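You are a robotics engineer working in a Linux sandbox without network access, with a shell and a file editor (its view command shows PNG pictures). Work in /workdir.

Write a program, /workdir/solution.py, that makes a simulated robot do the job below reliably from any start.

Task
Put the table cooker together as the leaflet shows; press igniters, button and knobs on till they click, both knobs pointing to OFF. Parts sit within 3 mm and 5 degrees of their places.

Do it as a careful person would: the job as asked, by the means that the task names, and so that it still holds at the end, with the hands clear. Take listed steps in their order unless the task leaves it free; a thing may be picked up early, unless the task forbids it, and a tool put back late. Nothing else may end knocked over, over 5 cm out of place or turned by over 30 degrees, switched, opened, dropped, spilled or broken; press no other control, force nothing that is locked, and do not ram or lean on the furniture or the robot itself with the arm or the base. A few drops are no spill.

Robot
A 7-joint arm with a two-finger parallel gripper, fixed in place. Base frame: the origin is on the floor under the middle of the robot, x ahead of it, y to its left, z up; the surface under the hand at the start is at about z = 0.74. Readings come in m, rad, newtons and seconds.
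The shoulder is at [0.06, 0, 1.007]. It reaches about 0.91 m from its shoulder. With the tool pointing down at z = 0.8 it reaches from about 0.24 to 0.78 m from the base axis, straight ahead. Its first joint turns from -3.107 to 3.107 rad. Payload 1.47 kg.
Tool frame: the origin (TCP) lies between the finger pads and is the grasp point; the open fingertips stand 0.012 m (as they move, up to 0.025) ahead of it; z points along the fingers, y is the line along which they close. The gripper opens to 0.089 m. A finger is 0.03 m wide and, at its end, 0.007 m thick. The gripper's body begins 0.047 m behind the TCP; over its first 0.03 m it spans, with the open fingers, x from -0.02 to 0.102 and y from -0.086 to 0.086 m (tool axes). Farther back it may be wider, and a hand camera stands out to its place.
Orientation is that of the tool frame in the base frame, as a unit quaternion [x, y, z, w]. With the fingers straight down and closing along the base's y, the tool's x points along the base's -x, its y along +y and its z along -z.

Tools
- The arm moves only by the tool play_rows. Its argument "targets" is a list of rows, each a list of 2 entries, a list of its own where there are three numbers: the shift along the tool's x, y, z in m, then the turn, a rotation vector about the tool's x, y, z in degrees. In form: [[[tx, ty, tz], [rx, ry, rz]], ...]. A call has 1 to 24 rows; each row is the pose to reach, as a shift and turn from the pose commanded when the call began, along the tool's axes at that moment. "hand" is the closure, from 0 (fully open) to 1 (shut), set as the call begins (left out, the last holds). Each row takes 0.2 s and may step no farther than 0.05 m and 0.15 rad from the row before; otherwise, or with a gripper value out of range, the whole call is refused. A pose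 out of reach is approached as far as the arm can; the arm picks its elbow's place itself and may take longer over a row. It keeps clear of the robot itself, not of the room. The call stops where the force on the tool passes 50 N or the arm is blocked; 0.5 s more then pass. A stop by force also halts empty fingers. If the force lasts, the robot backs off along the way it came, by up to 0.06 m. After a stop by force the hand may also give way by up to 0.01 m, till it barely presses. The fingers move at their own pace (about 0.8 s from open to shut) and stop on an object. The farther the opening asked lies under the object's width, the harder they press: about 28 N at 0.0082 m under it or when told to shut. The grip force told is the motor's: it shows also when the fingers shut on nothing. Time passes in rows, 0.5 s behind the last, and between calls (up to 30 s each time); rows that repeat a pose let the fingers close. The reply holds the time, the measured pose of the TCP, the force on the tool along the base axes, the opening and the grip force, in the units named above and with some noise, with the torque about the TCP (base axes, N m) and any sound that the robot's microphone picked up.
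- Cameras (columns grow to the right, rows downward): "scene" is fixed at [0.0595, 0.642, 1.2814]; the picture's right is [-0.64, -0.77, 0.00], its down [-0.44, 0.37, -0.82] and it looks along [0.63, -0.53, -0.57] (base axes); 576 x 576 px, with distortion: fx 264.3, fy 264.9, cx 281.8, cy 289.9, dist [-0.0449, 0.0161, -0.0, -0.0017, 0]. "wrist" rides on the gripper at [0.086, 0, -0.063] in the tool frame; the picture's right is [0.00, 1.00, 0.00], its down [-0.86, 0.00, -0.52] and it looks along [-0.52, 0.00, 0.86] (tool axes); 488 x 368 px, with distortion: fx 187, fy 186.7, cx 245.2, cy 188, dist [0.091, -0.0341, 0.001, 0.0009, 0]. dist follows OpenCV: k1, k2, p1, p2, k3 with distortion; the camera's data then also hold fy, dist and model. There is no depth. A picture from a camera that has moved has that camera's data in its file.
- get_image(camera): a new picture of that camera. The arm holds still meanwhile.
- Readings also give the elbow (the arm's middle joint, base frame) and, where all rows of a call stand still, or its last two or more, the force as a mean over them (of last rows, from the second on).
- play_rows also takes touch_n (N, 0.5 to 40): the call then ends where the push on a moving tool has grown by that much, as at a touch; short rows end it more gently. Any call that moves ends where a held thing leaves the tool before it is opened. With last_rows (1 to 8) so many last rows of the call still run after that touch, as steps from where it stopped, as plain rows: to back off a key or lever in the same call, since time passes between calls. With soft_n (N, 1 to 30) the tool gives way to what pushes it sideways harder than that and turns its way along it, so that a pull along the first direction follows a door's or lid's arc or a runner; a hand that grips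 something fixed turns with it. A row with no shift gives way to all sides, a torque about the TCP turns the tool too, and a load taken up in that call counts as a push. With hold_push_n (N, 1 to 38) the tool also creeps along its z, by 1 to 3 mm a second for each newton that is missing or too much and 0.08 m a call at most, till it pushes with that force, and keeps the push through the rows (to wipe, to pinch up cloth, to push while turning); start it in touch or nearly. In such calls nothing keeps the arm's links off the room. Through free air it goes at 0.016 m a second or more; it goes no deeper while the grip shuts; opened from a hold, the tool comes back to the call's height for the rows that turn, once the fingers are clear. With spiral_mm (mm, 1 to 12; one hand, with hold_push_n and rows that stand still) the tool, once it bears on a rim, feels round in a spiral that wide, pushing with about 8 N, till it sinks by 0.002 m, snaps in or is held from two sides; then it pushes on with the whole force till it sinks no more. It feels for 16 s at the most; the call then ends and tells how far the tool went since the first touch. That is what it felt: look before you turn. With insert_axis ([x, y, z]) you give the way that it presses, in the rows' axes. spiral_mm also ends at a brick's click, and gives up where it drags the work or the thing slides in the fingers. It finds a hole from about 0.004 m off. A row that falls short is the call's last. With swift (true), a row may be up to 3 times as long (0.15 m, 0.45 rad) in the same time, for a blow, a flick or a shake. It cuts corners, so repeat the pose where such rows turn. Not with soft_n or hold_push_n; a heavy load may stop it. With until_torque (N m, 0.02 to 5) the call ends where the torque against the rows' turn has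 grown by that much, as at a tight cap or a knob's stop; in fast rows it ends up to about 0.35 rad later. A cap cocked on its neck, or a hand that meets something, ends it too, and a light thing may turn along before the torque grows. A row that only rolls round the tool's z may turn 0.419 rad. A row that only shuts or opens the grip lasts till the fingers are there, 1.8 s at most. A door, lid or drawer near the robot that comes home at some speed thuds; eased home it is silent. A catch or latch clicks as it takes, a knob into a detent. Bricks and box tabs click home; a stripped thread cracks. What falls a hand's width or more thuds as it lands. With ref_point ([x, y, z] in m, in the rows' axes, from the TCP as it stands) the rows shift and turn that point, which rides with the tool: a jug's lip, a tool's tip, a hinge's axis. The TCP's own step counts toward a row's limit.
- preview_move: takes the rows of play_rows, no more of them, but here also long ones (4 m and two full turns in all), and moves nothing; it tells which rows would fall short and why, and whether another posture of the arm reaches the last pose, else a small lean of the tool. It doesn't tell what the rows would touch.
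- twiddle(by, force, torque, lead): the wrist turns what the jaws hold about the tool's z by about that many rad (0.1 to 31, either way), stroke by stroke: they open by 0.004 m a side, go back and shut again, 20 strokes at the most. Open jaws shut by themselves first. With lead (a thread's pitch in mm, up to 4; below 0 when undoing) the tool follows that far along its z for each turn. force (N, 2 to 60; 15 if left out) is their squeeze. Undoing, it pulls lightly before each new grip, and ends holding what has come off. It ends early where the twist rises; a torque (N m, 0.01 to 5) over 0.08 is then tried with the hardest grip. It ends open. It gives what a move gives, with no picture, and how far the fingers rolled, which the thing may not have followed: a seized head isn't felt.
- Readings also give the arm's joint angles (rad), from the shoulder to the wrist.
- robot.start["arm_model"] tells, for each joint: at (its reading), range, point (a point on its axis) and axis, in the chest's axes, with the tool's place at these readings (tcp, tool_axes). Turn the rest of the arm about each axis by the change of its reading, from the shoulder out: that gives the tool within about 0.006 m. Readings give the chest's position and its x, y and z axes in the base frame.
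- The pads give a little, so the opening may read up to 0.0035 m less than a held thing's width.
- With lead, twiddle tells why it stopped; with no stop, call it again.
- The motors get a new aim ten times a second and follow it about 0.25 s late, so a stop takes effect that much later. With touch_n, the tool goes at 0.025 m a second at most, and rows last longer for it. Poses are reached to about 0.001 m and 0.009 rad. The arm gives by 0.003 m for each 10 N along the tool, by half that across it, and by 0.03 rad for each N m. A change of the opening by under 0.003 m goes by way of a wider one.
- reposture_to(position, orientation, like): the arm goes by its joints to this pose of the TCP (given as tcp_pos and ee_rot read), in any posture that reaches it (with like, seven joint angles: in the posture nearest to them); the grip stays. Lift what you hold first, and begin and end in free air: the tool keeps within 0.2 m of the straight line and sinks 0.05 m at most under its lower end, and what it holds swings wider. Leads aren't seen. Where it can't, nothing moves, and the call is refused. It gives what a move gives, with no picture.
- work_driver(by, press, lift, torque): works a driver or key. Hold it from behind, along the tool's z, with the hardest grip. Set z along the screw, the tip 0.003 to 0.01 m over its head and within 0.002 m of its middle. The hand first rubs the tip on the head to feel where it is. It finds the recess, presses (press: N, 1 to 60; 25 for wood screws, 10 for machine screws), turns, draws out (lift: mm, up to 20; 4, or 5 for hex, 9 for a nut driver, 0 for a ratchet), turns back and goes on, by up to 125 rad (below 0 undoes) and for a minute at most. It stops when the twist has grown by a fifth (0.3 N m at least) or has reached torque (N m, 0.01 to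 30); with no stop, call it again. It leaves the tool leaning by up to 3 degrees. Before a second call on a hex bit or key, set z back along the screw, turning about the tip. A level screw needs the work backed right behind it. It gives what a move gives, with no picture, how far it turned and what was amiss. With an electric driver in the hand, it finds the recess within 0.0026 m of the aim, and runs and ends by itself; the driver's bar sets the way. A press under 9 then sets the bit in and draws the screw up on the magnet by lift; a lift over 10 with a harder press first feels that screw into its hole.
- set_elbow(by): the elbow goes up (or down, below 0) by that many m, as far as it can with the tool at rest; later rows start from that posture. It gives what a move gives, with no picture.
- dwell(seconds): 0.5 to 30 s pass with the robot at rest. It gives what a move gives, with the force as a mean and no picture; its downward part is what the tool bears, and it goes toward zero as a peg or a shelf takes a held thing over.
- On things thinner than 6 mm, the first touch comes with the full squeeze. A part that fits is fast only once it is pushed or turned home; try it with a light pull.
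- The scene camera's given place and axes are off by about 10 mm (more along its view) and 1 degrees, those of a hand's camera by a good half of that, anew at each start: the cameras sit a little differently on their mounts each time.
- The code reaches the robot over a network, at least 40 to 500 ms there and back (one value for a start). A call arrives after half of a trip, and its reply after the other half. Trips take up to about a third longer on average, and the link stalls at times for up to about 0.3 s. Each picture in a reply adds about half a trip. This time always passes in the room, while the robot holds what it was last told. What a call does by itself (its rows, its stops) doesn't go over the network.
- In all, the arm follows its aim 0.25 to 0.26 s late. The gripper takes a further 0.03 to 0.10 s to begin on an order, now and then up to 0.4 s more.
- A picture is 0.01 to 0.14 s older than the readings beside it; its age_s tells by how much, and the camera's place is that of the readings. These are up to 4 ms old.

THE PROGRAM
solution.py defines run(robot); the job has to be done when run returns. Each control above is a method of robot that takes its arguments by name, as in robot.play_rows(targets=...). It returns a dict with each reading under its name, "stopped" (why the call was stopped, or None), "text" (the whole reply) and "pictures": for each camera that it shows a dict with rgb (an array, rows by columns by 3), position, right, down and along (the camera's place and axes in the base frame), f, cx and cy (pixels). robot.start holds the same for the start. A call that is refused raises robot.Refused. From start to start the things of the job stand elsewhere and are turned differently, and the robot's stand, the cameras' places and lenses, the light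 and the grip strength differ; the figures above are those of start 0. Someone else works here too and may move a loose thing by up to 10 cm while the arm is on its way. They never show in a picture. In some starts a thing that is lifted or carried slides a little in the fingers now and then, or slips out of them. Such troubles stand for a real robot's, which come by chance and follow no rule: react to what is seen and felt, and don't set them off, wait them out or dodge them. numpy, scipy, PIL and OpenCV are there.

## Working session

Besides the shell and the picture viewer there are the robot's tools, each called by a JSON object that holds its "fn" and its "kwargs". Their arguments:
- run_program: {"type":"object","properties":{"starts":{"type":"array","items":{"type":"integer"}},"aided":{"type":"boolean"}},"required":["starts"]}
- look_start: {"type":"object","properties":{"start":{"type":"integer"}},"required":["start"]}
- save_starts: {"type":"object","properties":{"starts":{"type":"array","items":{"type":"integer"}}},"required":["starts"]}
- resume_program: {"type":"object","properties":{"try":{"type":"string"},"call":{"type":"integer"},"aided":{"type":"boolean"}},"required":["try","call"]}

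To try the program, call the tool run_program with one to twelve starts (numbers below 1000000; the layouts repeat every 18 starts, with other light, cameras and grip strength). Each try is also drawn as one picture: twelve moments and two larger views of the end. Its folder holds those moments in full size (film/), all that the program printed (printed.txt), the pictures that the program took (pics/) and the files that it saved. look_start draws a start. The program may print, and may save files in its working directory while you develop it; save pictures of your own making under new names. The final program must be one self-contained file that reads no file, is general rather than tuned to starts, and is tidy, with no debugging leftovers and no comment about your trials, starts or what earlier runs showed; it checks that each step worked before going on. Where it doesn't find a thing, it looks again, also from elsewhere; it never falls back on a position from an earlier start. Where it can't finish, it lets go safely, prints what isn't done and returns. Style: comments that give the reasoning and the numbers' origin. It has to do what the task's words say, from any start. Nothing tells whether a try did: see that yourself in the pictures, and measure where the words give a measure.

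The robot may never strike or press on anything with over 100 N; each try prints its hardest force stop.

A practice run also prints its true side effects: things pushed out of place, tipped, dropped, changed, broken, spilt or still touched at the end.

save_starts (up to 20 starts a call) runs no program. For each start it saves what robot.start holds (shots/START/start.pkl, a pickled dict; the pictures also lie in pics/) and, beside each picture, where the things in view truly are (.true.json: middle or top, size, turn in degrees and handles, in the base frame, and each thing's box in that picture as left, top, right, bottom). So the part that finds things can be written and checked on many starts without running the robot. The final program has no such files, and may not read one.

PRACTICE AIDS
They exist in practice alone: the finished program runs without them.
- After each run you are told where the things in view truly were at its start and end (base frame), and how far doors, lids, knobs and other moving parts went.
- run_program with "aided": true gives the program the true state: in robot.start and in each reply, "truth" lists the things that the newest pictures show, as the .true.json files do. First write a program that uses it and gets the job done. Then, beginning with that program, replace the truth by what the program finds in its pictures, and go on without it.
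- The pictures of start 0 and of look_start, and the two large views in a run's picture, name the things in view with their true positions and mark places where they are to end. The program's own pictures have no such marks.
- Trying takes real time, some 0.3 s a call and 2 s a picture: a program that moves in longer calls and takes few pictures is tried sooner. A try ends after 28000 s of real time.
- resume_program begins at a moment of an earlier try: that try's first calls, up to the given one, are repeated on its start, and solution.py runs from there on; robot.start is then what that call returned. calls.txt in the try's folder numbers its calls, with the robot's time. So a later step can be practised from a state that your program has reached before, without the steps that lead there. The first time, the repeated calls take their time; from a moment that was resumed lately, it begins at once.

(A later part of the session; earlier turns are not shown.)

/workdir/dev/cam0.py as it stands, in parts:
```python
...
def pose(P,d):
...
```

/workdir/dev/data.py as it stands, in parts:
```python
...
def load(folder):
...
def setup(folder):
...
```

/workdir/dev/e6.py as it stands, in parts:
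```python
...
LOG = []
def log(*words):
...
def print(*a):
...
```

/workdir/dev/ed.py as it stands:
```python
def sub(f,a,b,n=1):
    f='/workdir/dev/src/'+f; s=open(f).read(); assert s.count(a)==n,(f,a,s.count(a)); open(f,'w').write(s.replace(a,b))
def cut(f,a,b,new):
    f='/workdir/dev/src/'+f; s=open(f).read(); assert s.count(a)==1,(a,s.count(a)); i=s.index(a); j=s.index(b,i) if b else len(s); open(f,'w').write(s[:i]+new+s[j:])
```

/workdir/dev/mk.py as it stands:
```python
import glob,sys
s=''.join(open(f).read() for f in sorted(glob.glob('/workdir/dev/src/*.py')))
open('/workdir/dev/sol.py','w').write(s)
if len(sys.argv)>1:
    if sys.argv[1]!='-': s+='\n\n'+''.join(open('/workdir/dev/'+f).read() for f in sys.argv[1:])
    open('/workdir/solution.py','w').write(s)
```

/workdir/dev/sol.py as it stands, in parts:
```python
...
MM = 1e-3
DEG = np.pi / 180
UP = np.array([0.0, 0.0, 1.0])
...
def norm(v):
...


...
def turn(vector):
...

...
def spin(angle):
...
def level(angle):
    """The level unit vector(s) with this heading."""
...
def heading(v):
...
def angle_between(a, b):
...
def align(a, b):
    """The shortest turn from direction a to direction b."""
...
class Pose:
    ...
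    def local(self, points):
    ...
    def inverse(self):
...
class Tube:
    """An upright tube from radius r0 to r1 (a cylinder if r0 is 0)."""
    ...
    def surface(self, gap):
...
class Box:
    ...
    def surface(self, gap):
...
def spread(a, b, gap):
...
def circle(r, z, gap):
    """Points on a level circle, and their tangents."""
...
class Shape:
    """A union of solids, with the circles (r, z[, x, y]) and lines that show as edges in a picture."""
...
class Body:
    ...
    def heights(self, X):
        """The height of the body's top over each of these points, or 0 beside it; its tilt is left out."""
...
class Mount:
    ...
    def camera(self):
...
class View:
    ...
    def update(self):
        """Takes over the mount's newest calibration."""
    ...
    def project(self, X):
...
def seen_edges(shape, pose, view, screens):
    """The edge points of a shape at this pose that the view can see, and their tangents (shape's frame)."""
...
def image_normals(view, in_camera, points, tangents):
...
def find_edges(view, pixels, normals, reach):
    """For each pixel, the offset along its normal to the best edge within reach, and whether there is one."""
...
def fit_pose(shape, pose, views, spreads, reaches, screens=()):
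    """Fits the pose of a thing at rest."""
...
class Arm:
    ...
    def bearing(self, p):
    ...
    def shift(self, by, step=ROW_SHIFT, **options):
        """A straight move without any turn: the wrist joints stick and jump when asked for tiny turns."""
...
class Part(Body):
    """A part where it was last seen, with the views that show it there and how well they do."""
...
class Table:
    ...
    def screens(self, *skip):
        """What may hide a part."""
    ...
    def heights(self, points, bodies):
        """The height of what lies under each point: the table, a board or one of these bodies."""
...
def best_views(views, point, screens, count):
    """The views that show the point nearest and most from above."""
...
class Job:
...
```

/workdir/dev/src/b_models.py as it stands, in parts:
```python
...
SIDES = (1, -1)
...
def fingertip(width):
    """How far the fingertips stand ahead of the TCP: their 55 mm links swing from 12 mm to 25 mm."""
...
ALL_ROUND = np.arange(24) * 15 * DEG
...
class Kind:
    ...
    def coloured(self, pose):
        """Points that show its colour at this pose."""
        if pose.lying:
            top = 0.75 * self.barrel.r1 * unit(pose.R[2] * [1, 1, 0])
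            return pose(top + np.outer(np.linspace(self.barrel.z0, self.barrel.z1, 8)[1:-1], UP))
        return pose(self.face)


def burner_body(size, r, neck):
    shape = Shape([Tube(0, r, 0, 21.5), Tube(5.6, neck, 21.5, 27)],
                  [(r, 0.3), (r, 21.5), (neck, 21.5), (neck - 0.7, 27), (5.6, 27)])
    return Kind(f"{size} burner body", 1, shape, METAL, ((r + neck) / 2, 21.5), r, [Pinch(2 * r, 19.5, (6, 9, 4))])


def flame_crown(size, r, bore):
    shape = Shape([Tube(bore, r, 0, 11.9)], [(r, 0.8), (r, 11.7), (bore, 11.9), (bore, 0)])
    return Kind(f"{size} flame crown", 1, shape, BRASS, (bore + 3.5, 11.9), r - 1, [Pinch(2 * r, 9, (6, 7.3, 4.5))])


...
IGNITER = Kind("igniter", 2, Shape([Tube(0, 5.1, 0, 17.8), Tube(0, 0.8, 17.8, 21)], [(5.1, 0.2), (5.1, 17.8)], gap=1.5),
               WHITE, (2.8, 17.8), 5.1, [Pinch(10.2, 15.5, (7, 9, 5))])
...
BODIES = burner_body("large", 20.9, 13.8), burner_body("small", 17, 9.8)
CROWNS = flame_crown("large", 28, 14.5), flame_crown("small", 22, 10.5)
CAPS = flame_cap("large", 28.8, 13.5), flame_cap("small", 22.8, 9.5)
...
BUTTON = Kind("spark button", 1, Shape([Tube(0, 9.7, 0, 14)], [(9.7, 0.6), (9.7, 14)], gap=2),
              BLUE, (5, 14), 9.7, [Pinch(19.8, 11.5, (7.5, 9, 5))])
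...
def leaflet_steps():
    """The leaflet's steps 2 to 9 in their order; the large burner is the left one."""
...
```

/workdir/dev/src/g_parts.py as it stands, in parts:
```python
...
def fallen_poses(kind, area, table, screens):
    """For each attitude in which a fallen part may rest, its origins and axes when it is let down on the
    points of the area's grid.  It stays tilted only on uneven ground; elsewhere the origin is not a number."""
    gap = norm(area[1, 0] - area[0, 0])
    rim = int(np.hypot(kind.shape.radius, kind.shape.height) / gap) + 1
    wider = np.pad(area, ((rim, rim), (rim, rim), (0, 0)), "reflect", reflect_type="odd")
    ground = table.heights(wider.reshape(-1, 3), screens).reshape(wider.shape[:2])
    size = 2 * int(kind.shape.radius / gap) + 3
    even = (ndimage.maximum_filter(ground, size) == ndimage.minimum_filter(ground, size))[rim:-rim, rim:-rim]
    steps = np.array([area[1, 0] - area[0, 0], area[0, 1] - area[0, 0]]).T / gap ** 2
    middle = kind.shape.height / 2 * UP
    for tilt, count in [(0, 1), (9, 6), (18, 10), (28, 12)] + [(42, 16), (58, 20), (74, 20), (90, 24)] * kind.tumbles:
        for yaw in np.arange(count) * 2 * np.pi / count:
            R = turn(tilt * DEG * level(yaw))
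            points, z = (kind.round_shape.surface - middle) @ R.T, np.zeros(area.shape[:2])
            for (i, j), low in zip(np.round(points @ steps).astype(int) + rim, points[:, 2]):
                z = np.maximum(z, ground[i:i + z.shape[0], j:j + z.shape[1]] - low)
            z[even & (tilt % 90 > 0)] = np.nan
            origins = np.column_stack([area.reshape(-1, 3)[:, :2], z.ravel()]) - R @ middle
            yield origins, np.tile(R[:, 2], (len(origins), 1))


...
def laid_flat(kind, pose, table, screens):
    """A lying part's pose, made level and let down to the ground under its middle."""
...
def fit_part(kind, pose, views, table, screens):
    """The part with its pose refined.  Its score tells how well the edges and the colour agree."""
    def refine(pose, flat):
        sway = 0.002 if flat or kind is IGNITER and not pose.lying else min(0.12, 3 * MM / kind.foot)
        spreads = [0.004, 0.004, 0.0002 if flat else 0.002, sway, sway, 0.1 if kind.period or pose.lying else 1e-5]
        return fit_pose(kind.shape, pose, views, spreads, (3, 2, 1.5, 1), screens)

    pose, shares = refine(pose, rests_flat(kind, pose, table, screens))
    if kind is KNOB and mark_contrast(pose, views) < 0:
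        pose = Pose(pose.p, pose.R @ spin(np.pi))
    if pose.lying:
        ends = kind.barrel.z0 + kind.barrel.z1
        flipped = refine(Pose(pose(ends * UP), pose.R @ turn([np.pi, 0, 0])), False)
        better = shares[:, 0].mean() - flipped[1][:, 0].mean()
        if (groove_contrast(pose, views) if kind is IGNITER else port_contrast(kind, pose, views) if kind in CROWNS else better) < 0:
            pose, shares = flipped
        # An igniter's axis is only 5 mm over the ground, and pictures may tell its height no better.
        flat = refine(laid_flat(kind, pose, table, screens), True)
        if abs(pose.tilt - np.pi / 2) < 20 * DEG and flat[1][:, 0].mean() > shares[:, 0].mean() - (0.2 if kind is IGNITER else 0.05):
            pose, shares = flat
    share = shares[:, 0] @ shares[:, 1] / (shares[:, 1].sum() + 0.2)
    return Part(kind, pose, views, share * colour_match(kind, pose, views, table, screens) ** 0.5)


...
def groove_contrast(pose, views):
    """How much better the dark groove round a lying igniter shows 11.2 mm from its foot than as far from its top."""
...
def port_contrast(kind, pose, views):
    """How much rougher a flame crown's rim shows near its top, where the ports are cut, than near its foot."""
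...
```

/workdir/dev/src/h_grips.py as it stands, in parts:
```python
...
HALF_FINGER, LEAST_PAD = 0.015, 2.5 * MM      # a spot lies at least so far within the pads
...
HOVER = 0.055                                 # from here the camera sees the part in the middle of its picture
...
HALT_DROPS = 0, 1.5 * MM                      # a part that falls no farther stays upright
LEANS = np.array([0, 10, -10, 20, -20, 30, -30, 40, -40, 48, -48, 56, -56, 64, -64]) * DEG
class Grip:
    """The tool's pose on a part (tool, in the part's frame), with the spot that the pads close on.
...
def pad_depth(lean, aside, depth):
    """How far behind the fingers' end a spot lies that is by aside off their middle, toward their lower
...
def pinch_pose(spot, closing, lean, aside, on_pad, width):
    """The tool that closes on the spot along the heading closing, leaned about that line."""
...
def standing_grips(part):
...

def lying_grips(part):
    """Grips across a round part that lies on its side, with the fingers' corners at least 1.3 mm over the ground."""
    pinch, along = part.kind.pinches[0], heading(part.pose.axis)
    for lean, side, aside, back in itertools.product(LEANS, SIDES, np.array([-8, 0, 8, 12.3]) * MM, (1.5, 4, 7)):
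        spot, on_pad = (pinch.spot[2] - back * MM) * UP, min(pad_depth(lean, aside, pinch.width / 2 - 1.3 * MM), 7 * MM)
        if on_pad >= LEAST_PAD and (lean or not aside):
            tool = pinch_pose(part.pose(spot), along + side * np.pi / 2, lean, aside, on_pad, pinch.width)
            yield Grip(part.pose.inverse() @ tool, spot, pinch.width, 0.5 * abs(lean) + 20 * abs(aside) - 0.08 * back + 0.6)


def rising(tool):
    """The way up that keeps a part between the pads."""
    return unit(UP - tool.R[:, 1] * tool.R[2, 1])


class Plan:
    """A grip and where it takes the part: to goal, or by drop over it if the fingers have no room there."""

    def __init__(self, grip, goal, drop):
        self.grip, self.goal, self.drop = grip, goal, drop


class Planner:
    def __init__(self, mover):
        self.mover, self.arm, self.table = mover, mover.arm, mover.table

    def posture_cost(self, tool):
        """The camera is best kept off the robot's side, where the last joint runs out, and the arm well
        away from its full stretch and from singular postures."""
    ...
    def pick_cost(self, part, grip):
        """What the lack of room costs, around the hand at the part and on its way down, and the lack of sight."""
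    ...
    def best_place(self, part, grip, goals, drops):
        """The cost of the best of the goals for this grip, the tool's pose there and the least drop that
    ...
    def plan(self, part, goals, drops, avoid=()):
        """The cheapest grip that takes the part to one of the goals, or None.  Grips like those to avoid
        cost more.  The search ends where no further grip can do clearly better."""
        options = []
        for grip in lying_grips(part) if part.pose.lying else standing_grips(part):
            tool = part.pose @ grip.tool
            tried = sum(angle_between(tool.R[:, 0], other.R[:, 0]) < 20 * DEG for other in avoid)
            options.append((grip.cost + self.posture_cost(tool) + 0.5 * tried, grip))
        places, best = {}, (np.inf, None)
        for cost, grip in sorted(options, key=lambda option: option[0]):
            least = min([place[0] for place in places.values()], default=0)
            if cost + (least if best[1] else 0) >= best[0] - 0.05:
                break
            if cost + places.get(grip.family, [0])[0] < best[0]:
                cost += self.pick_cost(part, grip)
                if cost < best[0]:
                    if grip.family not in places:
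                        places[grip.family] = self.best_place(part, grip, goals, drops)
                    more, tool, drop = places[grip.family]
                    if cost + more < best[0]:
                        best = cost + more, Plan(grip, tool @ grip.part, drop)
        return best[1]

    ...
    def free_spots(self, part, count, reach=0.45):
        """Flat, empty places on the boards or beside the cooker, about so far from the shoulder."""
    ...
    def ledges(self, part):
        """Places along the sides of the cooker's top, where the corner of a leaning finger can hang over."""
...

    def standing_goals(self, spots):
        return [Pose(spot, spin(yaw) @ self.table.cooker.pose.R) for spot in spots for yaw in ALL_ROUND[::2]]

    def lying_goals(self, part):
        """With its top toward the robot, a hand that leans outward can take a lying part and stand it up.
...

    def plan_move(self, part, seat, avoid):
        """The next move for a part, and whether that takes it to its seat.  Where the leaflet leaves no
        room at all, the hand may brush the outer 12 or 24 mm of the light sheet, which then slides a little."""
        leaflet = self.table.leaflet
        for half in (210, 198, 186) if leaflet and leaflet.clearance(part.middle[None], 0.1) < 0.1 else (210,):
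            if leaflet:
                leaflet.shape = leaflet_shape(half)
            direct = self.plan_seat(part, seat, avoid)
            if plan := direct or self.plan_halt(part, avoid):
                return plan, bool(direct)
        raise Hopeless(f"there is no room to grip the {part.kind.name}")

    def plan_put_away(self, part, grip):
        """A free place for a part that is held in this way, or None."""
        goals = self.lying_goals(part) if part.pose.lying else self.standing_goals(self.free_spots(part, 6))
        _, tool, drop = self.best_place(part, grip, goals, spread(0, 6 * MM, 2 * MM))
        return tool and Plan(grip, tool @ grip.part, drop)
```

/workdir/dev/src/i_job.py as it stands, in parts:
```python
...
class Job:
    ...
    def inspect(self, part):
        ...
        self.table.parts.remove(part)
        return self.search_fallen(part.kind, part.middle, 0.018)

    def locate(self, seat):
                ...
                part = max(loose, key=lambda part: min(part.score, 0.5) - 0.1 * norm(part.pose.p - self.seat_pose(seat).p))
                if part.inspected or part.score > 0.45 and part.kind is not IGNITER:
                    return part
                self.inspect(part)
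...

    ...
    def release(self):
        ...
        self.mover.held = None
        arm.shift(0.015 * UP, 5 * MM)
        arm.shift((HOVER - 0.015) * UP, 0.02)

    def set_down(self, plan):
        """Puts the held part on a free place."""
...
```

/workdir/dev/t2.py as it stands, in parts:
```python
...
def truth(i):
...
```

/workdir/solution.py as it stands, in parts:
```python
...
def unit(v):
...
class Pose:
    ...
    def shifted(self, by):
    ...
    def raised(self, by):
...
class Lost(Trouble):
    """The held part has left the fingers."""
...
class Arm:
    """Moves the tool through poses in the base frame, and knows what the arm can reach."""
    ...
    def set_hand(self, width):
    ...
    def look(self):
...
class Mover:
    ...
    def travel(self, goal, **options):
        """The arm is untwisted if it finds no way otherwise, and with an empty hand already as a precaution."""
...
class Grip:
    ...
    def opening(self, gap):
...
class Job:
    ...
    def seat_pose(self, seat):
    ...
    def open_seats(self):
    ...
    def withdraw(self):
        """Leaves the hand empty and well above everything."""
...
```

```bash
cd /workdir/dev; export OMP_NUM_THREADS=1 OPENBLAS_NUM_THREADS=1; cat > ovl.py <<'E'
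from data import *
import PIL.Image as I
def overlay(kind,pose,V,screens,half=40,size=400):
    ims=[]; k=size/(2*half)
    for v in V:
        px=v.project(pose(kind.shape.height/2*UP)[None])[0].astype(int); px=np.clip(px,0,np.array(v.rgb.shape[1::-1]))
        im=cv2.resize(np.pad(v.rgb,((half,half),(half,half),(0,0)))[px[1]:px[1]+2*half,px[0]:px[0]+2*half],(size,size),interpolation=cv2.INTER_CUBIC)
        im=(255*(im/255.)**0.75).astype('u1').copy()
        rel=v.camera.inverse()@pose; pts,tan,_=seen_edges(kind.shape,pose,v,screens)
        pix,nor=image_normals(v,rel,pts,tan); off,good=find_edges(v,pix,nor,1.0)
        for u,g in zip((pix-px+half+0.5)*k,good&(np.abs(off)<0.75)): cv2.circle(im,tuple(u.astype(int)),2,(0,255,0) if g else (0,0,255),-1)
        ims.append(im)
    return np.hstack(ims)
def save(rows):
    w=max(r.shape[1] for r in rows); I.fromarray(np.vstack([np.pad(r,((0,0),(0,w-r.shape[1]),(0,0))) for r in rows])).save('/workdir/view/a.png')
E
cat > k10.py <<'E'
from ovl import *
d,mount,views,table,T=setup('/workdir/runs/016_start50')
for seat in leaflet_steps()[:7]:
    p=Part(seat.kind,table.cooker.pose@seat.pose); p.seat=seat; table.parts.append(p)
kind=CROWNS[1]; screens=table.screens()
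R=align(UP,level(-115*DEG)); true=Pose(np.array([0.4595,0.0281,0.8078])-0.006*R[:,2],R)
save([overlay(kind,true,views[46:49],screens,36,450),overlay(kind,true,views[49:52],screens,36,450)])
E
timeout 500 python3 k10.py
```

```text
(no output)
```

View /workdir/view/a.png

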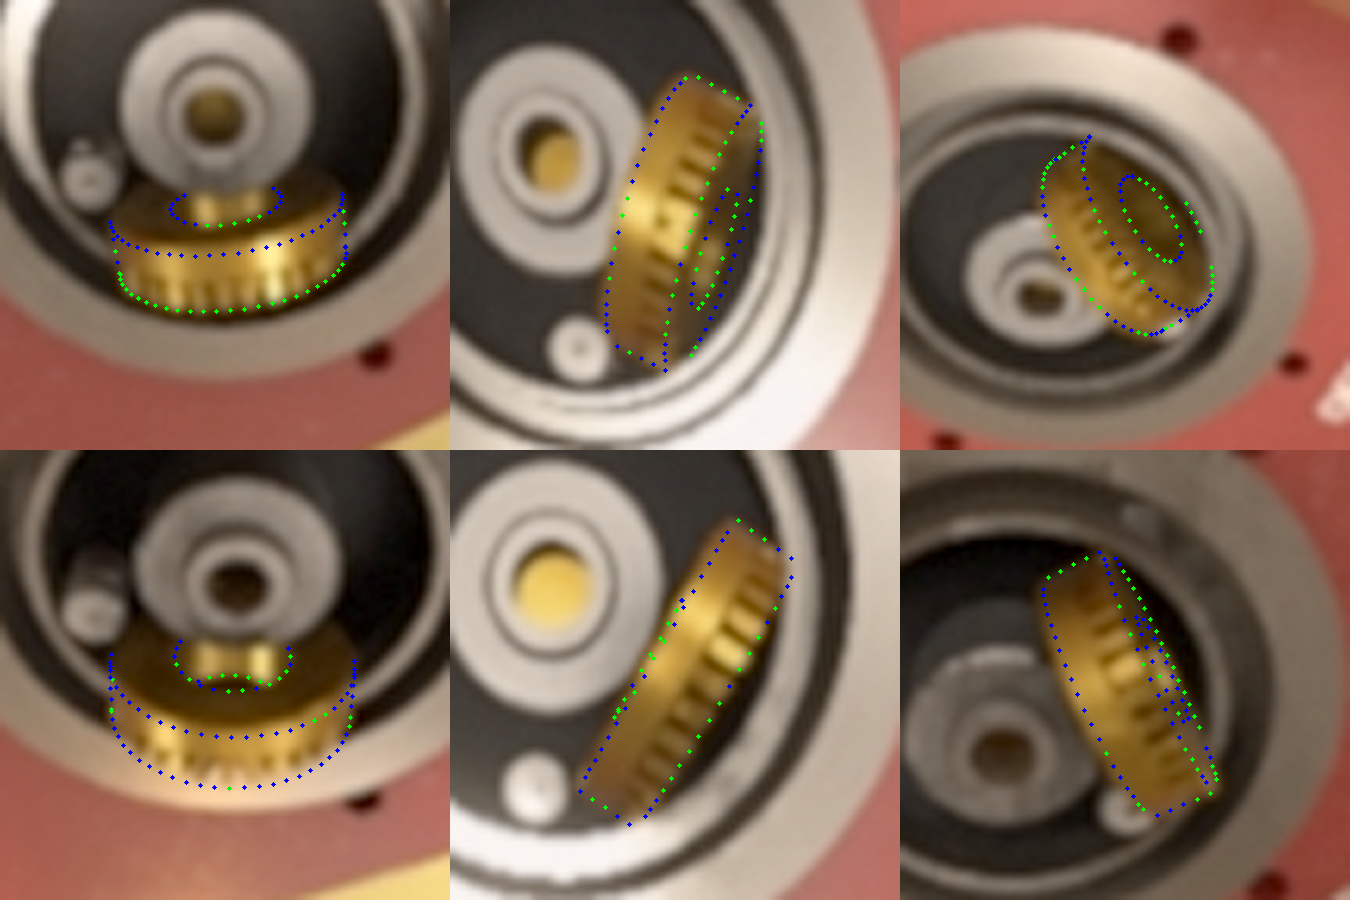

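```bash
cd /workdir/dev; export OMP_NUM_THREADS=1 OPENBLAS_NUM_THREADS=1; cat > k11.py <<'E'
from data import *
np.set_printoptions(precision=2,suppress=True,linewidth=200)
res={}
for f in ['013_start23','013_start24','013_start26','013_start31','016_start42','016_start49']:
    d,mount,views,table,T=setup('/workdir/runs/'+f)
    for kind,r,b in zip(CROWNS,(28,22),(14.5,10.5)):
        t=[t for t in T if t['name']==kind.name][0]
        if t['tilt']>2: continue
        pose=Pose(np.array(t['centre'])-0.006*UP); pose.p[2]=table.heights(pose.p[None],[])[0]
        idx=[i for i,x in enumerate(d['rec']) if x['tag']==kind.name]
        for name,V in (('survey',best_views(views[6:15],pose.p,table.fixtures,3)),('hover',[views[idx[0]]]),('seated',[views[idx[2]]])):
            if name=='seated': pose=table.cooker.pose@[s for s in leaflet_steps() if s.kind is kind][0].pose
            for z0 in (0.8,0.4,0.1):
                S=Shape([Tube(b,r,0,11.9)],[(r,z0),(r,11.7),(b,11.9),(b,0)])
                q,s=fit_pose(S,pose,V,[.004,.004,.0002,.002,.002,1e-5],(3,2,1.5,1),table.fixtures)
                if z0==0.8: q0=q
                res.setdefault((name,z0),[]).append((s[:,0].mean(),norm(q.p-q0.p)/MM,norm((q.p-pose.p)[:2])/MM))
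for k,v in res.items(): print(k,np.mean(v,0),len(v))
E
timeout 560 python3 k11.py
```

```text
Traceback (most recent call last):
  File "/workdir/dev/k11.py", line 11, in <module>
    for name,V in (('survey',best_views(views[6:15],pose.p,table.fixtures,3)),('hover',[views[idx[0]]]),('seated',[views[idx[2]]])):
                                                                                                                         ~~~^^^
IndexError: list index out of range
```

```bash
cd /workdir/dev; export OMP_NUM_THREADS=1 OPENBLAS_NUM_THREADS=1; sed -i 's/views\[idx\[2\]\]/views[idx[-1]]/; s/^        for name,V in/        if len(idx)<3: continue\n        for name,V in/' k11.py; timeout 560 python3 k11.py
```

```text
(no output)
```

```bash
cd /workdir/dev; export OMP_NUM_THREADS=1 OPENBLAS_NUM_THREADS=1; python3 - <<'E'
import pickle
d=pickle.load(open('/workdir/runs/016_start49/rec.pkl','rb'))
print([(i,x['tag']) for i,x in enumerate(d['rec'])][30:50])
E
grep -n -A8 "large flame crown" /workdir/runs/016_start49/log.txt | cut -c1-150
```

```text
[(30, 'in hand'), (31, 'right drip ring'), (32, 'right drip ring'), (33, 'in hand'), (34, 'large burner body'), (35, 'large burner body'), (36, 'in hand'), (37, 'small burner body'), (38, 'small burner body'), (39, 'in hand'), (40, 'large flame crown'), (41, 'large flame crown'), (42, 'in hand'), (43, 'small flame crown'), (44, 'small flame crown'), (45, 'in hand'), (46, 'large flame cap'), (47, 'large flame cap'), (48, 'in hand'), (49, 'small flame cap')]
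52:[172 p40 t384] large flame crown direct R 0.72 tilt 0 lean 0 0 roll -0.0 0.1 [0.52  0.319 0.807]
53-[174 p41 t392] hover [-0.4  0.   0. ] 0 0.62 0.61 3
54-[179 p41 t403] grip 53.8 56.0 [ 0.1 -0.2 -0.6] [0.0, -0.3, 0.1]
55-[183 p42 t408] in hand [0.57 0.4 ] [-0.2  0.1  0. ] [ 0.1 -0.6  0. ] 0.3
56-[183 p42 t408] cooker [-0.2 -0.1  0. ] [[0.64 0.43]]
57-[188 p42 t416] over [ 0.2 -0.1  0.3] [ 0.  -0.1  0. ]
58-[189 p42 t419] touch 0.5 drop 0.0 False
59-[193 p43 t424] seated [-0.3  0.4  0. ] [-1.1  1.2 -0. ] [0.64 0.62] 
60-[193 p43 t424] small flame crown direct R 0.76 tilt 0 lean 0 0 roll -0.6 0.1 [0.52  0.149 0.807]
--
131:[371 p70 t770] review large flame crown 0
132-[371 p70 t770] review large flame cap 3
133-[371 p70 t770] seated [-0.   0.5 -0. ] [-0.7  1.6  0. ] [0.7 0.7] 
134-[371 p70 t770] review left pan support 3
135-[371 p70 t770] seated [-0.8  0.3  0.1] [-0.   0.   0.1] [0.72 0.72] 
136-[377 p73 t786] cooker [0.  0.1 0. ] [[0.91 0.29]]
137-[377 p73 t786] review right drip ring 3
138-[377 p73 t786] seated [-0.   0.   0.1] [ 0.  -0.2 -0. ] [0.6 0.6] 
139-[377 p73 t786] review small burner body 0
```

```bash
cd /workdir/dev; export OMP_NUM_THREADS=1 OPENBLAS_NUM_THREADS=1; sed -i 's/views\[idx\[-1\]\]/views[idx[0]+2]/; s/len(idx)<3/len(idx)!=2/' k11.py; timeout 560 python3 k11.py
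```

```text
('survey', 0.8) [0.71 0.   0.42] 8
('survey', 0.4) [0.71 0.04 0.43] 8
('survey', 0.1) [0.7  0.06 0.43] 8
('hover', 0.8) [0.66 0.   0.4 ] 8
('hover', 0.4) [0.66 0.08 0.43] 8
('hover', 0.1) [0.66 0.13 0.46] 8
('seated', 0.8) [0.61 0.   1.06] 8
('seated', 0.4) [0.6  0.09 1.02] 8
('seated', 0.1) [0.6  0.13 1.01] 8
```

```bash
cd /workdir/dev; export OMP_NUM_THREADS=1 OPENBLAS_NUM_THREADS=1; cat > /tmp/p1.py <<'E'
from ed import *
sub('b_models.py','[(r, 0.8), (r, 11.7), (bore, 11.9), (bore, 0)]','[(r, 0.1), (r, 11.7), (bore, 11.9), (bore, 0)]')
sub('g_parts.py','''            points, z = (kind.round_shape.surface - middle) @ R.T, np.zeros(area.shape[:2])
''','''            # A disc on its edge may be wedged in a gap that the grid is too coarse for, so it counts as thinner.
            squeeze = [1, 1, 0.4 if kind.disc and tilt > 60 else 1]
            points, z = (kind.round_shape.surface - middle) * squeeze @ R.T, np.zeros(area.shape[:2])
''')
cut('g_parts.py','    if pose.lying:\n        ends','    share = shares','''    if pose.lying:
        flat = False
        if abs(pose.tilt - np.pi / 2) < 20 * DEG:
            # An igniter's axis is only 5 mm over the ground, and pictures may tell its height no better.
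            level_fit = refine(laid_flat(kind, pose, table, screens), True)
            flat = level_fit[1][:, 0].mean() > shares[:, 0].mean() - (0.2 if kind is IGNITER else 0.05)
            pose, shares = level_fit if flat else (pose, shares)
        # A round part's outline is much the same from both ends; its marks tell which is the top.
        other = refine(Pose(pose((kind.barrel.z0 + kind.barrel.z1) * UP), pose.R @ turn([np.pi, 0, 0])), flat)
        if (groove_contrast(pose, views) if kind is IGNITER else port_contrast(kind, pose, views) if kind in CROWNS
                else shares[:, 0].mean() - other[1][:, 0].mean()) < 0:
            pose, shares = other
''')
cut('h_grips.py','def lying_grips(part):','def rising(tool)','''def lying_grips(part):
    """Grips across a round part that lies on its side, with the fingers' corners at least 1.3 mm over the ground."""
    pinch, barrel, along = part.kind.pinches[0], part.kind.barrel, heading(part.pose.axis)
    for lean, side, aside, back in itertools.product(LEANS, SIDES, np.array([-8, 0, 8, 12.3]) * MM, (0.1, 0.26, 0.45)):
        spot = (pinch.spot[2] - back * (pinch.spot[2] - barrel.z0)) * UP
        on_pad = min(pad_depth(lean, aside, pinch.width / 2 - 1.3 * MM), 7 * MM)
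        if on_pad >= LEAST_PAD and (lean or not aside):
            tool = pinch_pose(part.pose(spot), along + side * np.pi / 2, lean, aside, on_pad, pinch.width)
            yield Grip(part.pose.inverse() @ tool, spot, pinch.width, 0.5 * abs(lean) + 20 * abs(aside) - 1.2 * back + 0.6)


def edge_grips(part):
    """Grips on the two faces of a disc whose edge stands up, 9 mm deep."""
    barrel, highest = part.kind.barrel, heading(part.pose.R[2])
    for side, swing in itertools.product(SIDES, np.array([0, 20, -20, 40, -40]) * DEG):
        out, width = level(highest + swing), barrel.z1 - barrel.z0
        spot = (barrel.r1 - 4 * MM) * out + (barrel.z0 + barrel.z1) / 2 * UP
        R = np.column_stack([np.cross(side * UP, -out), side * UP, -out])
        yield Grip(Pose(spot + (fingertip(width) - 5 * MM) * out, R), spot, width, 0.5 * abs(swing))


def all_grips(part):
    yield from lying_grips(part) if part.pose.lying else standing_grips(part)
    if part.kind.disc and part.pose.tilt > 35 * DEG:
        yield from edge_grips(part)


''')
sub('h_grips.py','for grip in lying_grips(part) if part.pose.lying else standing_grips(part):','for grip in all_grips(part):')
cut('h_grips.py','    def standing_goals(self, spots):','    def plan_move(','''    def halts(self, part):
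        """Sets of poses on free places, the better ones first: upright; so steep that the part still falls on its
        foot; or on its side with its top toward the robot, so that a hand that leans outward can stand it up."""
        shape, along = part.shape, heading(part.pose.axis)

        def resting(spot, tilt, yaw):
            R = spin(yaw - along) @ align(part.pose.axis, turn(tilt * level(along + np.pi / 2)) @ UP) @ part.pose.R
            return Pose(spot - (shape.surface @ R[2]).min() * UP - shape.height / 2 * R[:, 2] * [1, 1, 0], R)

        spots = self.free_spots(part, 4) + (self.ledges(part) if part.pose.lying else [])
        yield [resting(spot, 0, yaw) for spot in spots for yaw in ALL_ROUND[::2]]
        steep = 0.72 * np.arctan2(shape.radius, shape.height / 2)  # at the full angle it would balance on its rim
        if part.pose.tilt > 35 * DEG and part.kind is not IGNITER:
            yield [resting(spot, steep, yaw) for spot in spots[:4] for yaw in ALL_ROUND[::2]]
        if part.pose.lying:  # the leaning hand's wrist needs room, so these places lie farther out
            yield [resting(spot, np.pi / 2, self.arm.bearing(spot) + np.pi + yaw)
                   for spot in self.free_spots(part, 4, 0.6) for yaw in np.array([0, 40, -40]) * DEG]

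    def plan_halt(self, part, avoid=()):
        """A move to a free place from where the part can be gripped better, or None."""
        return next(filter(None, (self.plan(part, goals, HALT_DROPS, avoid) for goals in self.halts(part))), None)

''')
cut('h_grips.py','        goals = self.lying_goals(part) if part',None,'''        for goals in self.halts(part):
            _, tool, drop = self.best_place(part, grip, goals, spread(0, 6 * MM, 2 * MM))
            if tool:
                return Plan(grip, tool @ grip.part, drop)
        return None
''')
sub('i_job.py','''        arm.shift(0.015 * UP, 5 * MM)
        arm.shift((HOVER - 0.015) * UP, 0.02)

    def set_down''','''        arm.shift(0.015 * rising(arm.pose), 5 * MM)
        arm.shift((HOVER - 0.015) * UP, 0.02)

    def set_down''')
sub('i_job.py','part.middle, 0.018)','part.middle, 0.026 if part.kind.disc else 0.018)')
sub('i_job.py','if part.inspected or part.score > 0.45 and part.kind is not IGNITER:','if part.inspected or part.score > 0.45 and part.kind is not IGNITER and part.pose.tilt < 25 * DEG:')
E
PYTHONPATH=. python3 /tmp/p1.py; python3 mk.py; timeout 500 python3 k9.py; cat t13.py
```

```text
   [0.4595 0.0281 0.8078] 90 -115 -> [0.4595 0.0283 0.8077] 90 -115 0.43 0.92 0.11
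[0.4466 0.8487 0.5    0.9691 0.4952 0.8583]
   [0.46   0.0275 0.8076] 90 60 -> [0.4595 0.0283 0.8077] 90 -115 0.41 0.92 0.11
   [0.46   0.0275 0.8078] 90 -120 -> [0.4595 0.0283 0.8077] 90 -115 0.41 0.92 0.11
   [0.4625 0.025  0.8199] 74 -108 -> [0.4635 0.0256 0.8218] 105 73 0.29 0.96 -0.0
   [0.46   0.02   0.8202] 90 75 -> [0.4595 0.0203 0.8188] 90 74 0.28 0.87 0.02
   [0.46   0.02   0.8208] 90 -105 -> [0.4599 0.0204 0.8195] 91 75 0.29 0.89 0.02
   [0.4625 0.0225 0.8233] 58 -108 -> [0.4602 0.0229 0.8223] 121 70 0.31 0.89 0.05
   [0.4625 0.02   0.8205] 90 90 -> [0.4596 0.0198 0.8207] 88 84 0.28 0.89 0.04
   [0.455  0.0175 0.8177] 74 54 -> [0.4531 0.0166 0.8078] 90 -123 0.15 0.38 0.02
   [0.4675 0.0425 0.823 ] 28 -30 -> [0.4687 0.0421 0.8238] 27 -28 0.11 0.29 -0.0
[0.4595 0.0283 0.8077] 90 -115 0.41 0.112690344
17.38656187057495
   [0.4595 0.0281 0.8078] 90 -115 -> [0.4595 0.0283 0.8077] 90 -113 0.48 0.93 0.16
[0.4608 0.8065 0.6    1.     0.5056 0.9255]
   [0.4583 0.0283 0.8078] 90 -120 -> [0.4596 0.0283 0.8077] 90 -114 0.49 0.93 0.16
   [0.4583 0.0283 0.8096] 90 -105 -> [0.4595 0.0282 0.8077] 90 -113 0.48 0.93 0.16
   [0.4583 0.0284 0.8076] 90 60 -> [0.4596 0.0283 0.8077] 90 -114 0.49 0.93 0.16
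   [0.4761 0.0521 0.8188] 0 0 -> [0.4764 0.0515 0.8183] 5 37 0.07 0.12 0.01
   [0.4717 0.0461 0.8206] 18 -90 -> [0.4711 0.0461 0.8201] 18 -103 0.08 0.16 0.04
   [0.4761 0.0506 0.8198] 9 90 -> [0.4755 0.0509 0.8202] 9 110 0.07 0.11 -0.02
   [0.4776 0.0521 0.8203] 9 150 -> [0.4778 0.0514 0.8185] 10 150 0.07 0.12 0.0
   [0.4747 0.0521 0.8197] 9 -30 -> [0.4746 0.0521 0.8198] 5 -32 0.07 0.11 0.01
   [0.4732 0.0461 0.8229] 28 -120 -> [0.4735 0.0459 0.8219] 28 -124 0.08 0.15 0.11
[0.4596 0.0283 0.8077] 90 -114 0.49 0.15627329
10.467401266098022
from data import *
import sys
for s,pos in ((6,(0.507,0.292)),(11,(0.525,0.69))):
  f=runs()[s]; d,mount,views,table,T=setup(f)
  class Rb: start=d['start']
  job=Job(Rb); job.arm.mount=mount; job.table.__dict__.update(table.__dict__); table=job.table
  K={k.name:k for k in KINDS}
  table.parts=[]
  for x in T:
    if x['name'] in K and x['tilt']<50:
        k=K[x['name']]; o,a=table.resting(np.array([x['centre']]),k.foot); table.parts.append(Part(k,Pose(o[0],align(UP,a[0])@spin((x['yaw']+90)*DEG))))
  t=time.time(); F=[]
  for yaw in (90,-90):
    R=spin(yaw*DEG)@turn([0,np.pi/2,0]); part=Part(IGNITER,Pose(np.array([*pos,table.z+5.1*MM])-R[:,2]*0.0105,R)); table.parts.append(part)
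    for step in range(3):
        t=time.time()
        try: plan,direct=job.planner.plan_move(part,job.seats[0],())
        except Hopeless as e: print(e,time.time()-t); break
        print(yaw,direct,'lean',round(angle_between((part.pose@plan.grip.tool).axis,-UP)/DEG),round(angle_between((plan.goal@plan.grip.tool).axis,-UP)/DEG),'spot',np.round(plan.grip.spot[2]/MM,1),np.round(plan.grip.part(plan.grip.spot)/MM,1),'goal',np.round(table.cooker.pose.local(plan.goal.p)/MM),round(plan.goal.tilt/DEG),plan.drop,round(time.time()-t))
        if direct: break
        part.pose=plan.goal
    table.parts.remove(part)
```

```bash
cd /workdir/dev; export OMP_NUM_THREADS=1 OPENBLAS_NUM_THREADS=1; cat > t16.py <<'E'
from data import *
np.set_printoptions(precision=4,suppress=True,linewidth=200)
d,mount,views,table,T=setup('/workdir/runs/016_start50')
class Rb: start=d['start']
job=Job(Rb); job.arm.mount=mount; job.table.__dict__.update(table.__dict__); table=job.table
for seat in job.seats[:7]:
    p=Part(seat.kind,table.cooker.pose@seat.pose); p.seat=seat; table.parts.append(p)
def go(part,seat):
    table.parts.append(part); t=time.time()
    try:
        plan,direct=job.planner.plan_move(part,seat,())
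        print(part.kind.name,round(part.pose.tilt/DEG),direct,'w',round(plan.grip.width/MM,1),'lean',round(angle_between((part.pose@plan.grip.tool).axis,-UP)/DEG),round(angle_between((plan.goal@plan.grip.tool).axis,-UP)/DEG),'spot',np.round(plan.grip.spot/MM,1),np.round(plan.grip.part(plan.grip.spot)/MM,1),'goal',np.round(table.cooker.pose.local(plan.goal.p)/MM),round(plan.goal.tilt/DEG),plan.drop,round(time.time()-t))
    except Hopeless as e: print(part.kind.name,e,time.time()-t)
    table.parts.remove(part)
R=align(UP,level(-115*DEG)); go(Part(CROWNS[1],Pose(np.array([0.4595,0.0281,0.8078])-0.006*R[:,2],R)),job.seats[7])
for kind,si in ((CROWNS[1],7),(CAPS[1],9),(BODIES[1],5),(BUTTON,14)):
  for tilt in (45,90):
    for h in (0,180):
        R=align(UP,turn(tilt*DEG*level(h*DEG+np.pi/2))@UP); p=table.cooker.pose(np.array([-0.04,-0.01,0]))-(kind.shape.surface@R[2]).min()*UP
        go(Part(kind,Pose(p,R)),job.seats[si])
E
timeout 560 python3 t16.py
```

```text
small flame crown 90 False w 11.9 lean 0 36 spot [ 7.6 16.3  6. ] [ 0.   0.  19.9] goal [ -68. -396.  -34.] 54 0 17
small flame crown 45 True w 44.0 lean 35 10 spot [0. 0. 9.] [-3.5  0.  19.4] goal [ 22. -85.   8.] 0 0.0 4
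small flame crown 45 True w 44.0 lean 26 20 spot [0. 0. 9.] [ 6.8  0.  20. ] goal [ 22. -85.   8.] 0 0.0 4
small flame crown 90 True w 44.0 lean 30 60 spot [0. 0. 5.] [-0.  -0.  16.4] goal [ 22. -85.   8.] 0 0.0 3
small flame crown 90 True w 44.0 lean 30 60 spot [0. 0. 5.] [-0.  -0.  16.4] goal [ 22. -85.   8.] 0 0.0 9
small flame cap 45 True w 45.6 lean 35 10 spot [0.  0.  8.8] [-3.5  0.  19.7] goal [ 22. -85.  14.] 0 0.0 4
small flame cap 45 True w 45.6 lean 25 20 spot [0.  0.  8.8] [ 6.8 -0.  20.4] goal [ 22. -85.  14.] 0 0.0 3
small flame cap 90 True w 45.6 lean 30 60 spot [0. 0. 8.] [-0.  -0.  16.2] goal [ 22. -85.  14.] 0 0.0 3
small flame cap 90 True w 45.6 lean 30 60 spot [0. 0. 8.] [ 0.   0.  16.2] goal [ 22. -85.  14.] 0 0.0 4
small burner body 45 True w 34.0 lean 35 10 spot [ 0.   0.  19.5] [-3.5 -0.  20.4] goal [ 22. -85. -14.] 0 0.008 4
small burner body 45 True w 34.0 lean 26 20 spot [ 0.   0.  19.5] [ 6.8  0.  21. ] goal [ 22. -85. -14.] 0 0.008 4
small burner body 90 False w 34.0 lean 30 60 spot [ 0.   0.  17.6] [-0.  -0.  17.4] goal [-130.  280.  -52.] 0 0.0015 42
small burner body 90 False w 34.0 lean 30 60 spot [ 0.   0.  10.7] [ 8.   0.  19.6] goal [-80. 147.   0.] 0 0 31
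spark button 45 True w 19.8 lean 35 10 spot [ 0.   0.  11.5] [-3.5  0.  21.9] goal [-82.   0.   0.] 0 0 6
spark button 45 True w 19.8 lean 15 30 spot [ 0.   0.  11.5] [ 9.   0.  19.8] goal [-82.   0.  -0.] 0 0 4
spark button 90 False w 19.8 lean 10 61 spot [0.  0.  6.3] [-12.3  -0.   18. ] goal [-132.  276.  -46.] 39 0 72
spark button 90 False w 19.8 lean 10 41 spot [0.  0.  6.3] [ 8.   0.  20.3] goal [ -68. -404.  -46.] 39 0 50
```

```bash
cd /workdir/dev; export OMP_NUM_THREADS=1 OPENBLAS_NUM_THREADS=1; timeout 560 python3 t13.py
```

```text
90 False lean 10 10 spot 8.5 [ 8.  -0.  22.2] goal [ -85. -369.  -47.] 90 0 8
90 False lean 0 0 spot 8.5 [ 0.   0.  21.1] goal [ -85. -369.  -47.] 90 0 5
90 False lean 0 0 spot 8.5 [ 0.   0.  21.1] goal [ -85. -369.  -47.] 90 0 6
-90 False lean 56 34 spot 11.5 [-12.3  -0.   22.1] goal [ -80. -159.    0.] 0 0 21
-90 True lean 0 0 spot 15.5 [ 0.   0.  17.9] goal [ -6.  85. -14.] 0 0 5
90 False lean 48 48 spot 8.5 [-12.3  -0.   22.2] goal [-172.  230.  -55.] 90 0 4
90 False lean 0 0 spot 8.5 [-0.   0.  21.1] goal [-165.  229.  -55.] 90 0 17
90 False lean 64 26 spot 8.5 [-12.3   0.   21.7] goal [-80. 159.   0.] 0 0.0015 21
-90 False lean 56 34 spot 11.5 [-12.3  -0.   22.1] goal [-80. 159.   0.] 0 0 10
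-90 True lean 0 0 spot 15.5 [ 0.   0.  17.9] goal [ -6.  85. -14.] 0 0 5
```

```bash
cd /workdir/dev; export OMP_NUM_THREADS=1 OPENBLAS_NUM_THREADS=1; mkdir -p /tmp/old; cat src_bak5/*.py > /tmp/old/sol.py; cp data.py t13.py /tmp/old/; cd /tmp/old; timeout 560 python3 t13.py
```

```text
90 False lean 10 10 spot 8.5 [ 8.  -0.  22.2] goal [  10. -280.  -47.] 90 0 8
90 False lean 48 42 spot 14.0 [-12.3   0.   22.2] goal [ -80. -159.    0.] 0 0.0015 16
90 True lean 0 0 spot 15.5 [ 0.   0.  17.9] goal [ -6.  85. -14.] 0 0 5
-90 False lean 56 34 spot 11.5 [-12.3  -0.   22.1] goal [ -80. -159.    0.] 0 0 19
-90 True lean 0 0 spot 15.5 [ 0.   0.  17.9] goal [ -6.  85. -14.] 0 0 5
90 False lean 48 48 spot 8.5 [-12.3  -0.   22.2] goal [-170.  220.  -55.] 90 0 3
90 False lean 0 0 spot 8.5 [-0.  -0.  21.1] goal [-110.  320.  -55.] 90 0 14
90 False lean 64 26 spot 8.5 [-12.3  -0.   21.7] goal [-80. 159.   0.] 0 0.0015 19
-90 False lean 56 34 spot 11.5 [-12.3  -0.   22.1] goal [-80. 159.   0.] 0 0 9
-90 True lean 0 0 spot 15.5 [ 0.   0.  17.9] goal [ -6.  85. -14.] 0 0 4
```

```bash
cd /workdir/dev; export OMP_NUM_THREADS=1 OPENBLAS_NUM_THREADS=1; cat > /tmp/p1.py <<'E'
from ed import *
cut('h_grips.py','        if part.pose.lying:  # the leaning','    def plan_halt(','''        if part.pose.lying:  # the leaning hand's wrist needs room, so these places lie farther out
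            goals = [resting(spot, np.pi / 2, self.arm.bearing(spot) + np.pi + yaw)
                     for spot in self.free_spots(part, 8, 0.6) for yaw in np.array([0, 40, -40]) * DEG]
            yield [goal for goal in goals if self.can_stand_up(Part(part.kind, goal))] or goals

    def can_stand_up(self, part):
        """Whether a lying part can be gripped from within 35 degrees of its top."""
        return any(angle_between(grip.tool.axis, -UP) < 35 * DEG and self.posture_cost(part.pose @ grip.tool) < 1
                   and self.pick_cost(part, grip) < 1 for grip in lying_grips(part))

''')
E
PYTHONPATH=. python3 /tmp/p1.py; python3 mk.py; timeout 560 python3 t13.py
```

```text
90 False lean 10 10 spot 8.5 [ 8.  -0.  22.2] goal [  17. -348.  -47.] 90 0 9
90 False lean 56 34 spot 11.5 [-12.3  -0.   22.1] goal [ -80. -159.    0.] 0 0 18
90 True lean 0 0 spot 15.5 [ 0.   0.  17.9] goal [ -6.  85. -14.] 0 0 5
-90 False lean 56 34 spot 11.5 [-12.3  -0.   22.1] goal [ -80. -159.    0.] 0 0 19
-90 True lean 0 0 spot 15.5 [ 0.   0.  17.9] goal [ -6.  85. -14.] 0 0 6
90 False lean 48 48 spot 8.5 [-12.3  -0.   22.2] goal [  76. -368.  -47.] 90 0 8
90 False lean 64 26 spot 8.5 [-12.3  -0.   21.7] goal [-80. 159.   0.] 0 0.0015 26
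90 True lean 0 0 spot 15.5 [ 0.   0.  17.9] goal [ -6.  85. -14.] 0 0 4
-90 False lean 56 34 spot 11.5 [-12.3  -0.   22.1] goal [-80. 159.   0.] 0 0 8
-90 True lean 0 0 spot 15.5 [ 0.   0.  17.9] goal [ -6.  85. -14.] 0 0 4
```

```bash
cd /workdir/dev; export OMP_NUM_THREADS=1 OPENBLAS_NUM_THREADS=1; python3 mk.py; grep -n "def can_stand_up\|def edge_grips\|def port_contrast\|def halts" src/*.py; cat > drop.py <<'E'
_carry = Job.carry
RNG, DROPPED = [None], set()
def _carry2(self, plan, lift):
    seat = self.open_seats[0]
    if RNG[0] is None: RNG[0] = np.random.default_rng(int(abs(self.robot.start["ft_force"][0]) * 1e3 + abs(self.table.frame.p[1]) * 1e6))
    rng = RNG[0]
    if seat not in DROPPED and seat.pose.p[1] <= 0 and norm(plan.goal.p - self.seat_pose(seat).p) < 0.01:
        DROPPED.add(seat)
        away = unit((self.arm.pose.p - plan.goal.p) * [1, 1, 0])
        off = spin(rng.uniform(-0.6, 0.6)) @ away * rng.uniform(0.012, 0.05)
        self.mover.travel((plan.goal @ self.mover.grip.tool).raised(lift + rng.uniform(0.0, 0.012)).shifted(off))
        self.mover.held.pose = self.arm.pose @ self.mover.grip.part
        self.arm.set_hand(self.mover.grip.opening(0.008))
        self.arm.look()
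        log("DROP", seat.name, np.round(off / MM), [(t["centre"], t["tilt"]) for t in self.arm.reply.get("truth") or [] if t["name"] == seat.kind.name])
        raise Lost("dropped on purpose")
    return _carry(self, plan, lift)
Job.carry = _carry2
_look3 = Arm.look
def _look4(self):
    view = _look3(self)
    if self.robot.truth: self.reply = dict(self.reply, truth=self.robot.truth[-1][1])
    return view
Arm.look = _look4
_assemble = Job.assemble
def _assemble2(self):
    while True:
        try:
            return _assemble(self)
        except Hopeless as error:
            if not self.open_seats: raise
            seat = self.open_seats[0]
            print("GAVE UP", seat.name, error)
            self.withdraw(); self.seats.remove(seat)
            if seat.kind in BODIES + CROWNS:
                self.seats = [s for s in self.seats if s.part or s.kind not in CROWNS + CAPS or s.pose.p[1] * seat.pose.p[1] < 0]
Job.assemble = _assemble2
E
python3 mk.py rec.py e6.py drop.py; python3 -c "import ast;ast.parse(open('/workdir/solution.py').read())"
```

```text
src/g_parts.py:144:def port_contrast(kind, pose, views):
src/h_grips.py:65:def edge_grips(part):
src/h_grips.py:196:    def halts(self, part):
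src/h_grips.py:215:    def can_stand_up(self, part):
```

```bash
cd /workdir/dev; python3 - <<'E'
s=open('drop.py').read()
s=s.replace('''    if seat not in DROPPED and seat.pose.p[1] <= 0 and norm''','''    if seat not in DROPPED and rng.random() < 0.4: DROPPED.add(seat)
    if seat not in DROPPED and norm''')
open('drop.py','w').write(s)
E
python3 mk.py rec.py e6.py drop.py
```

```text
(no output)
```

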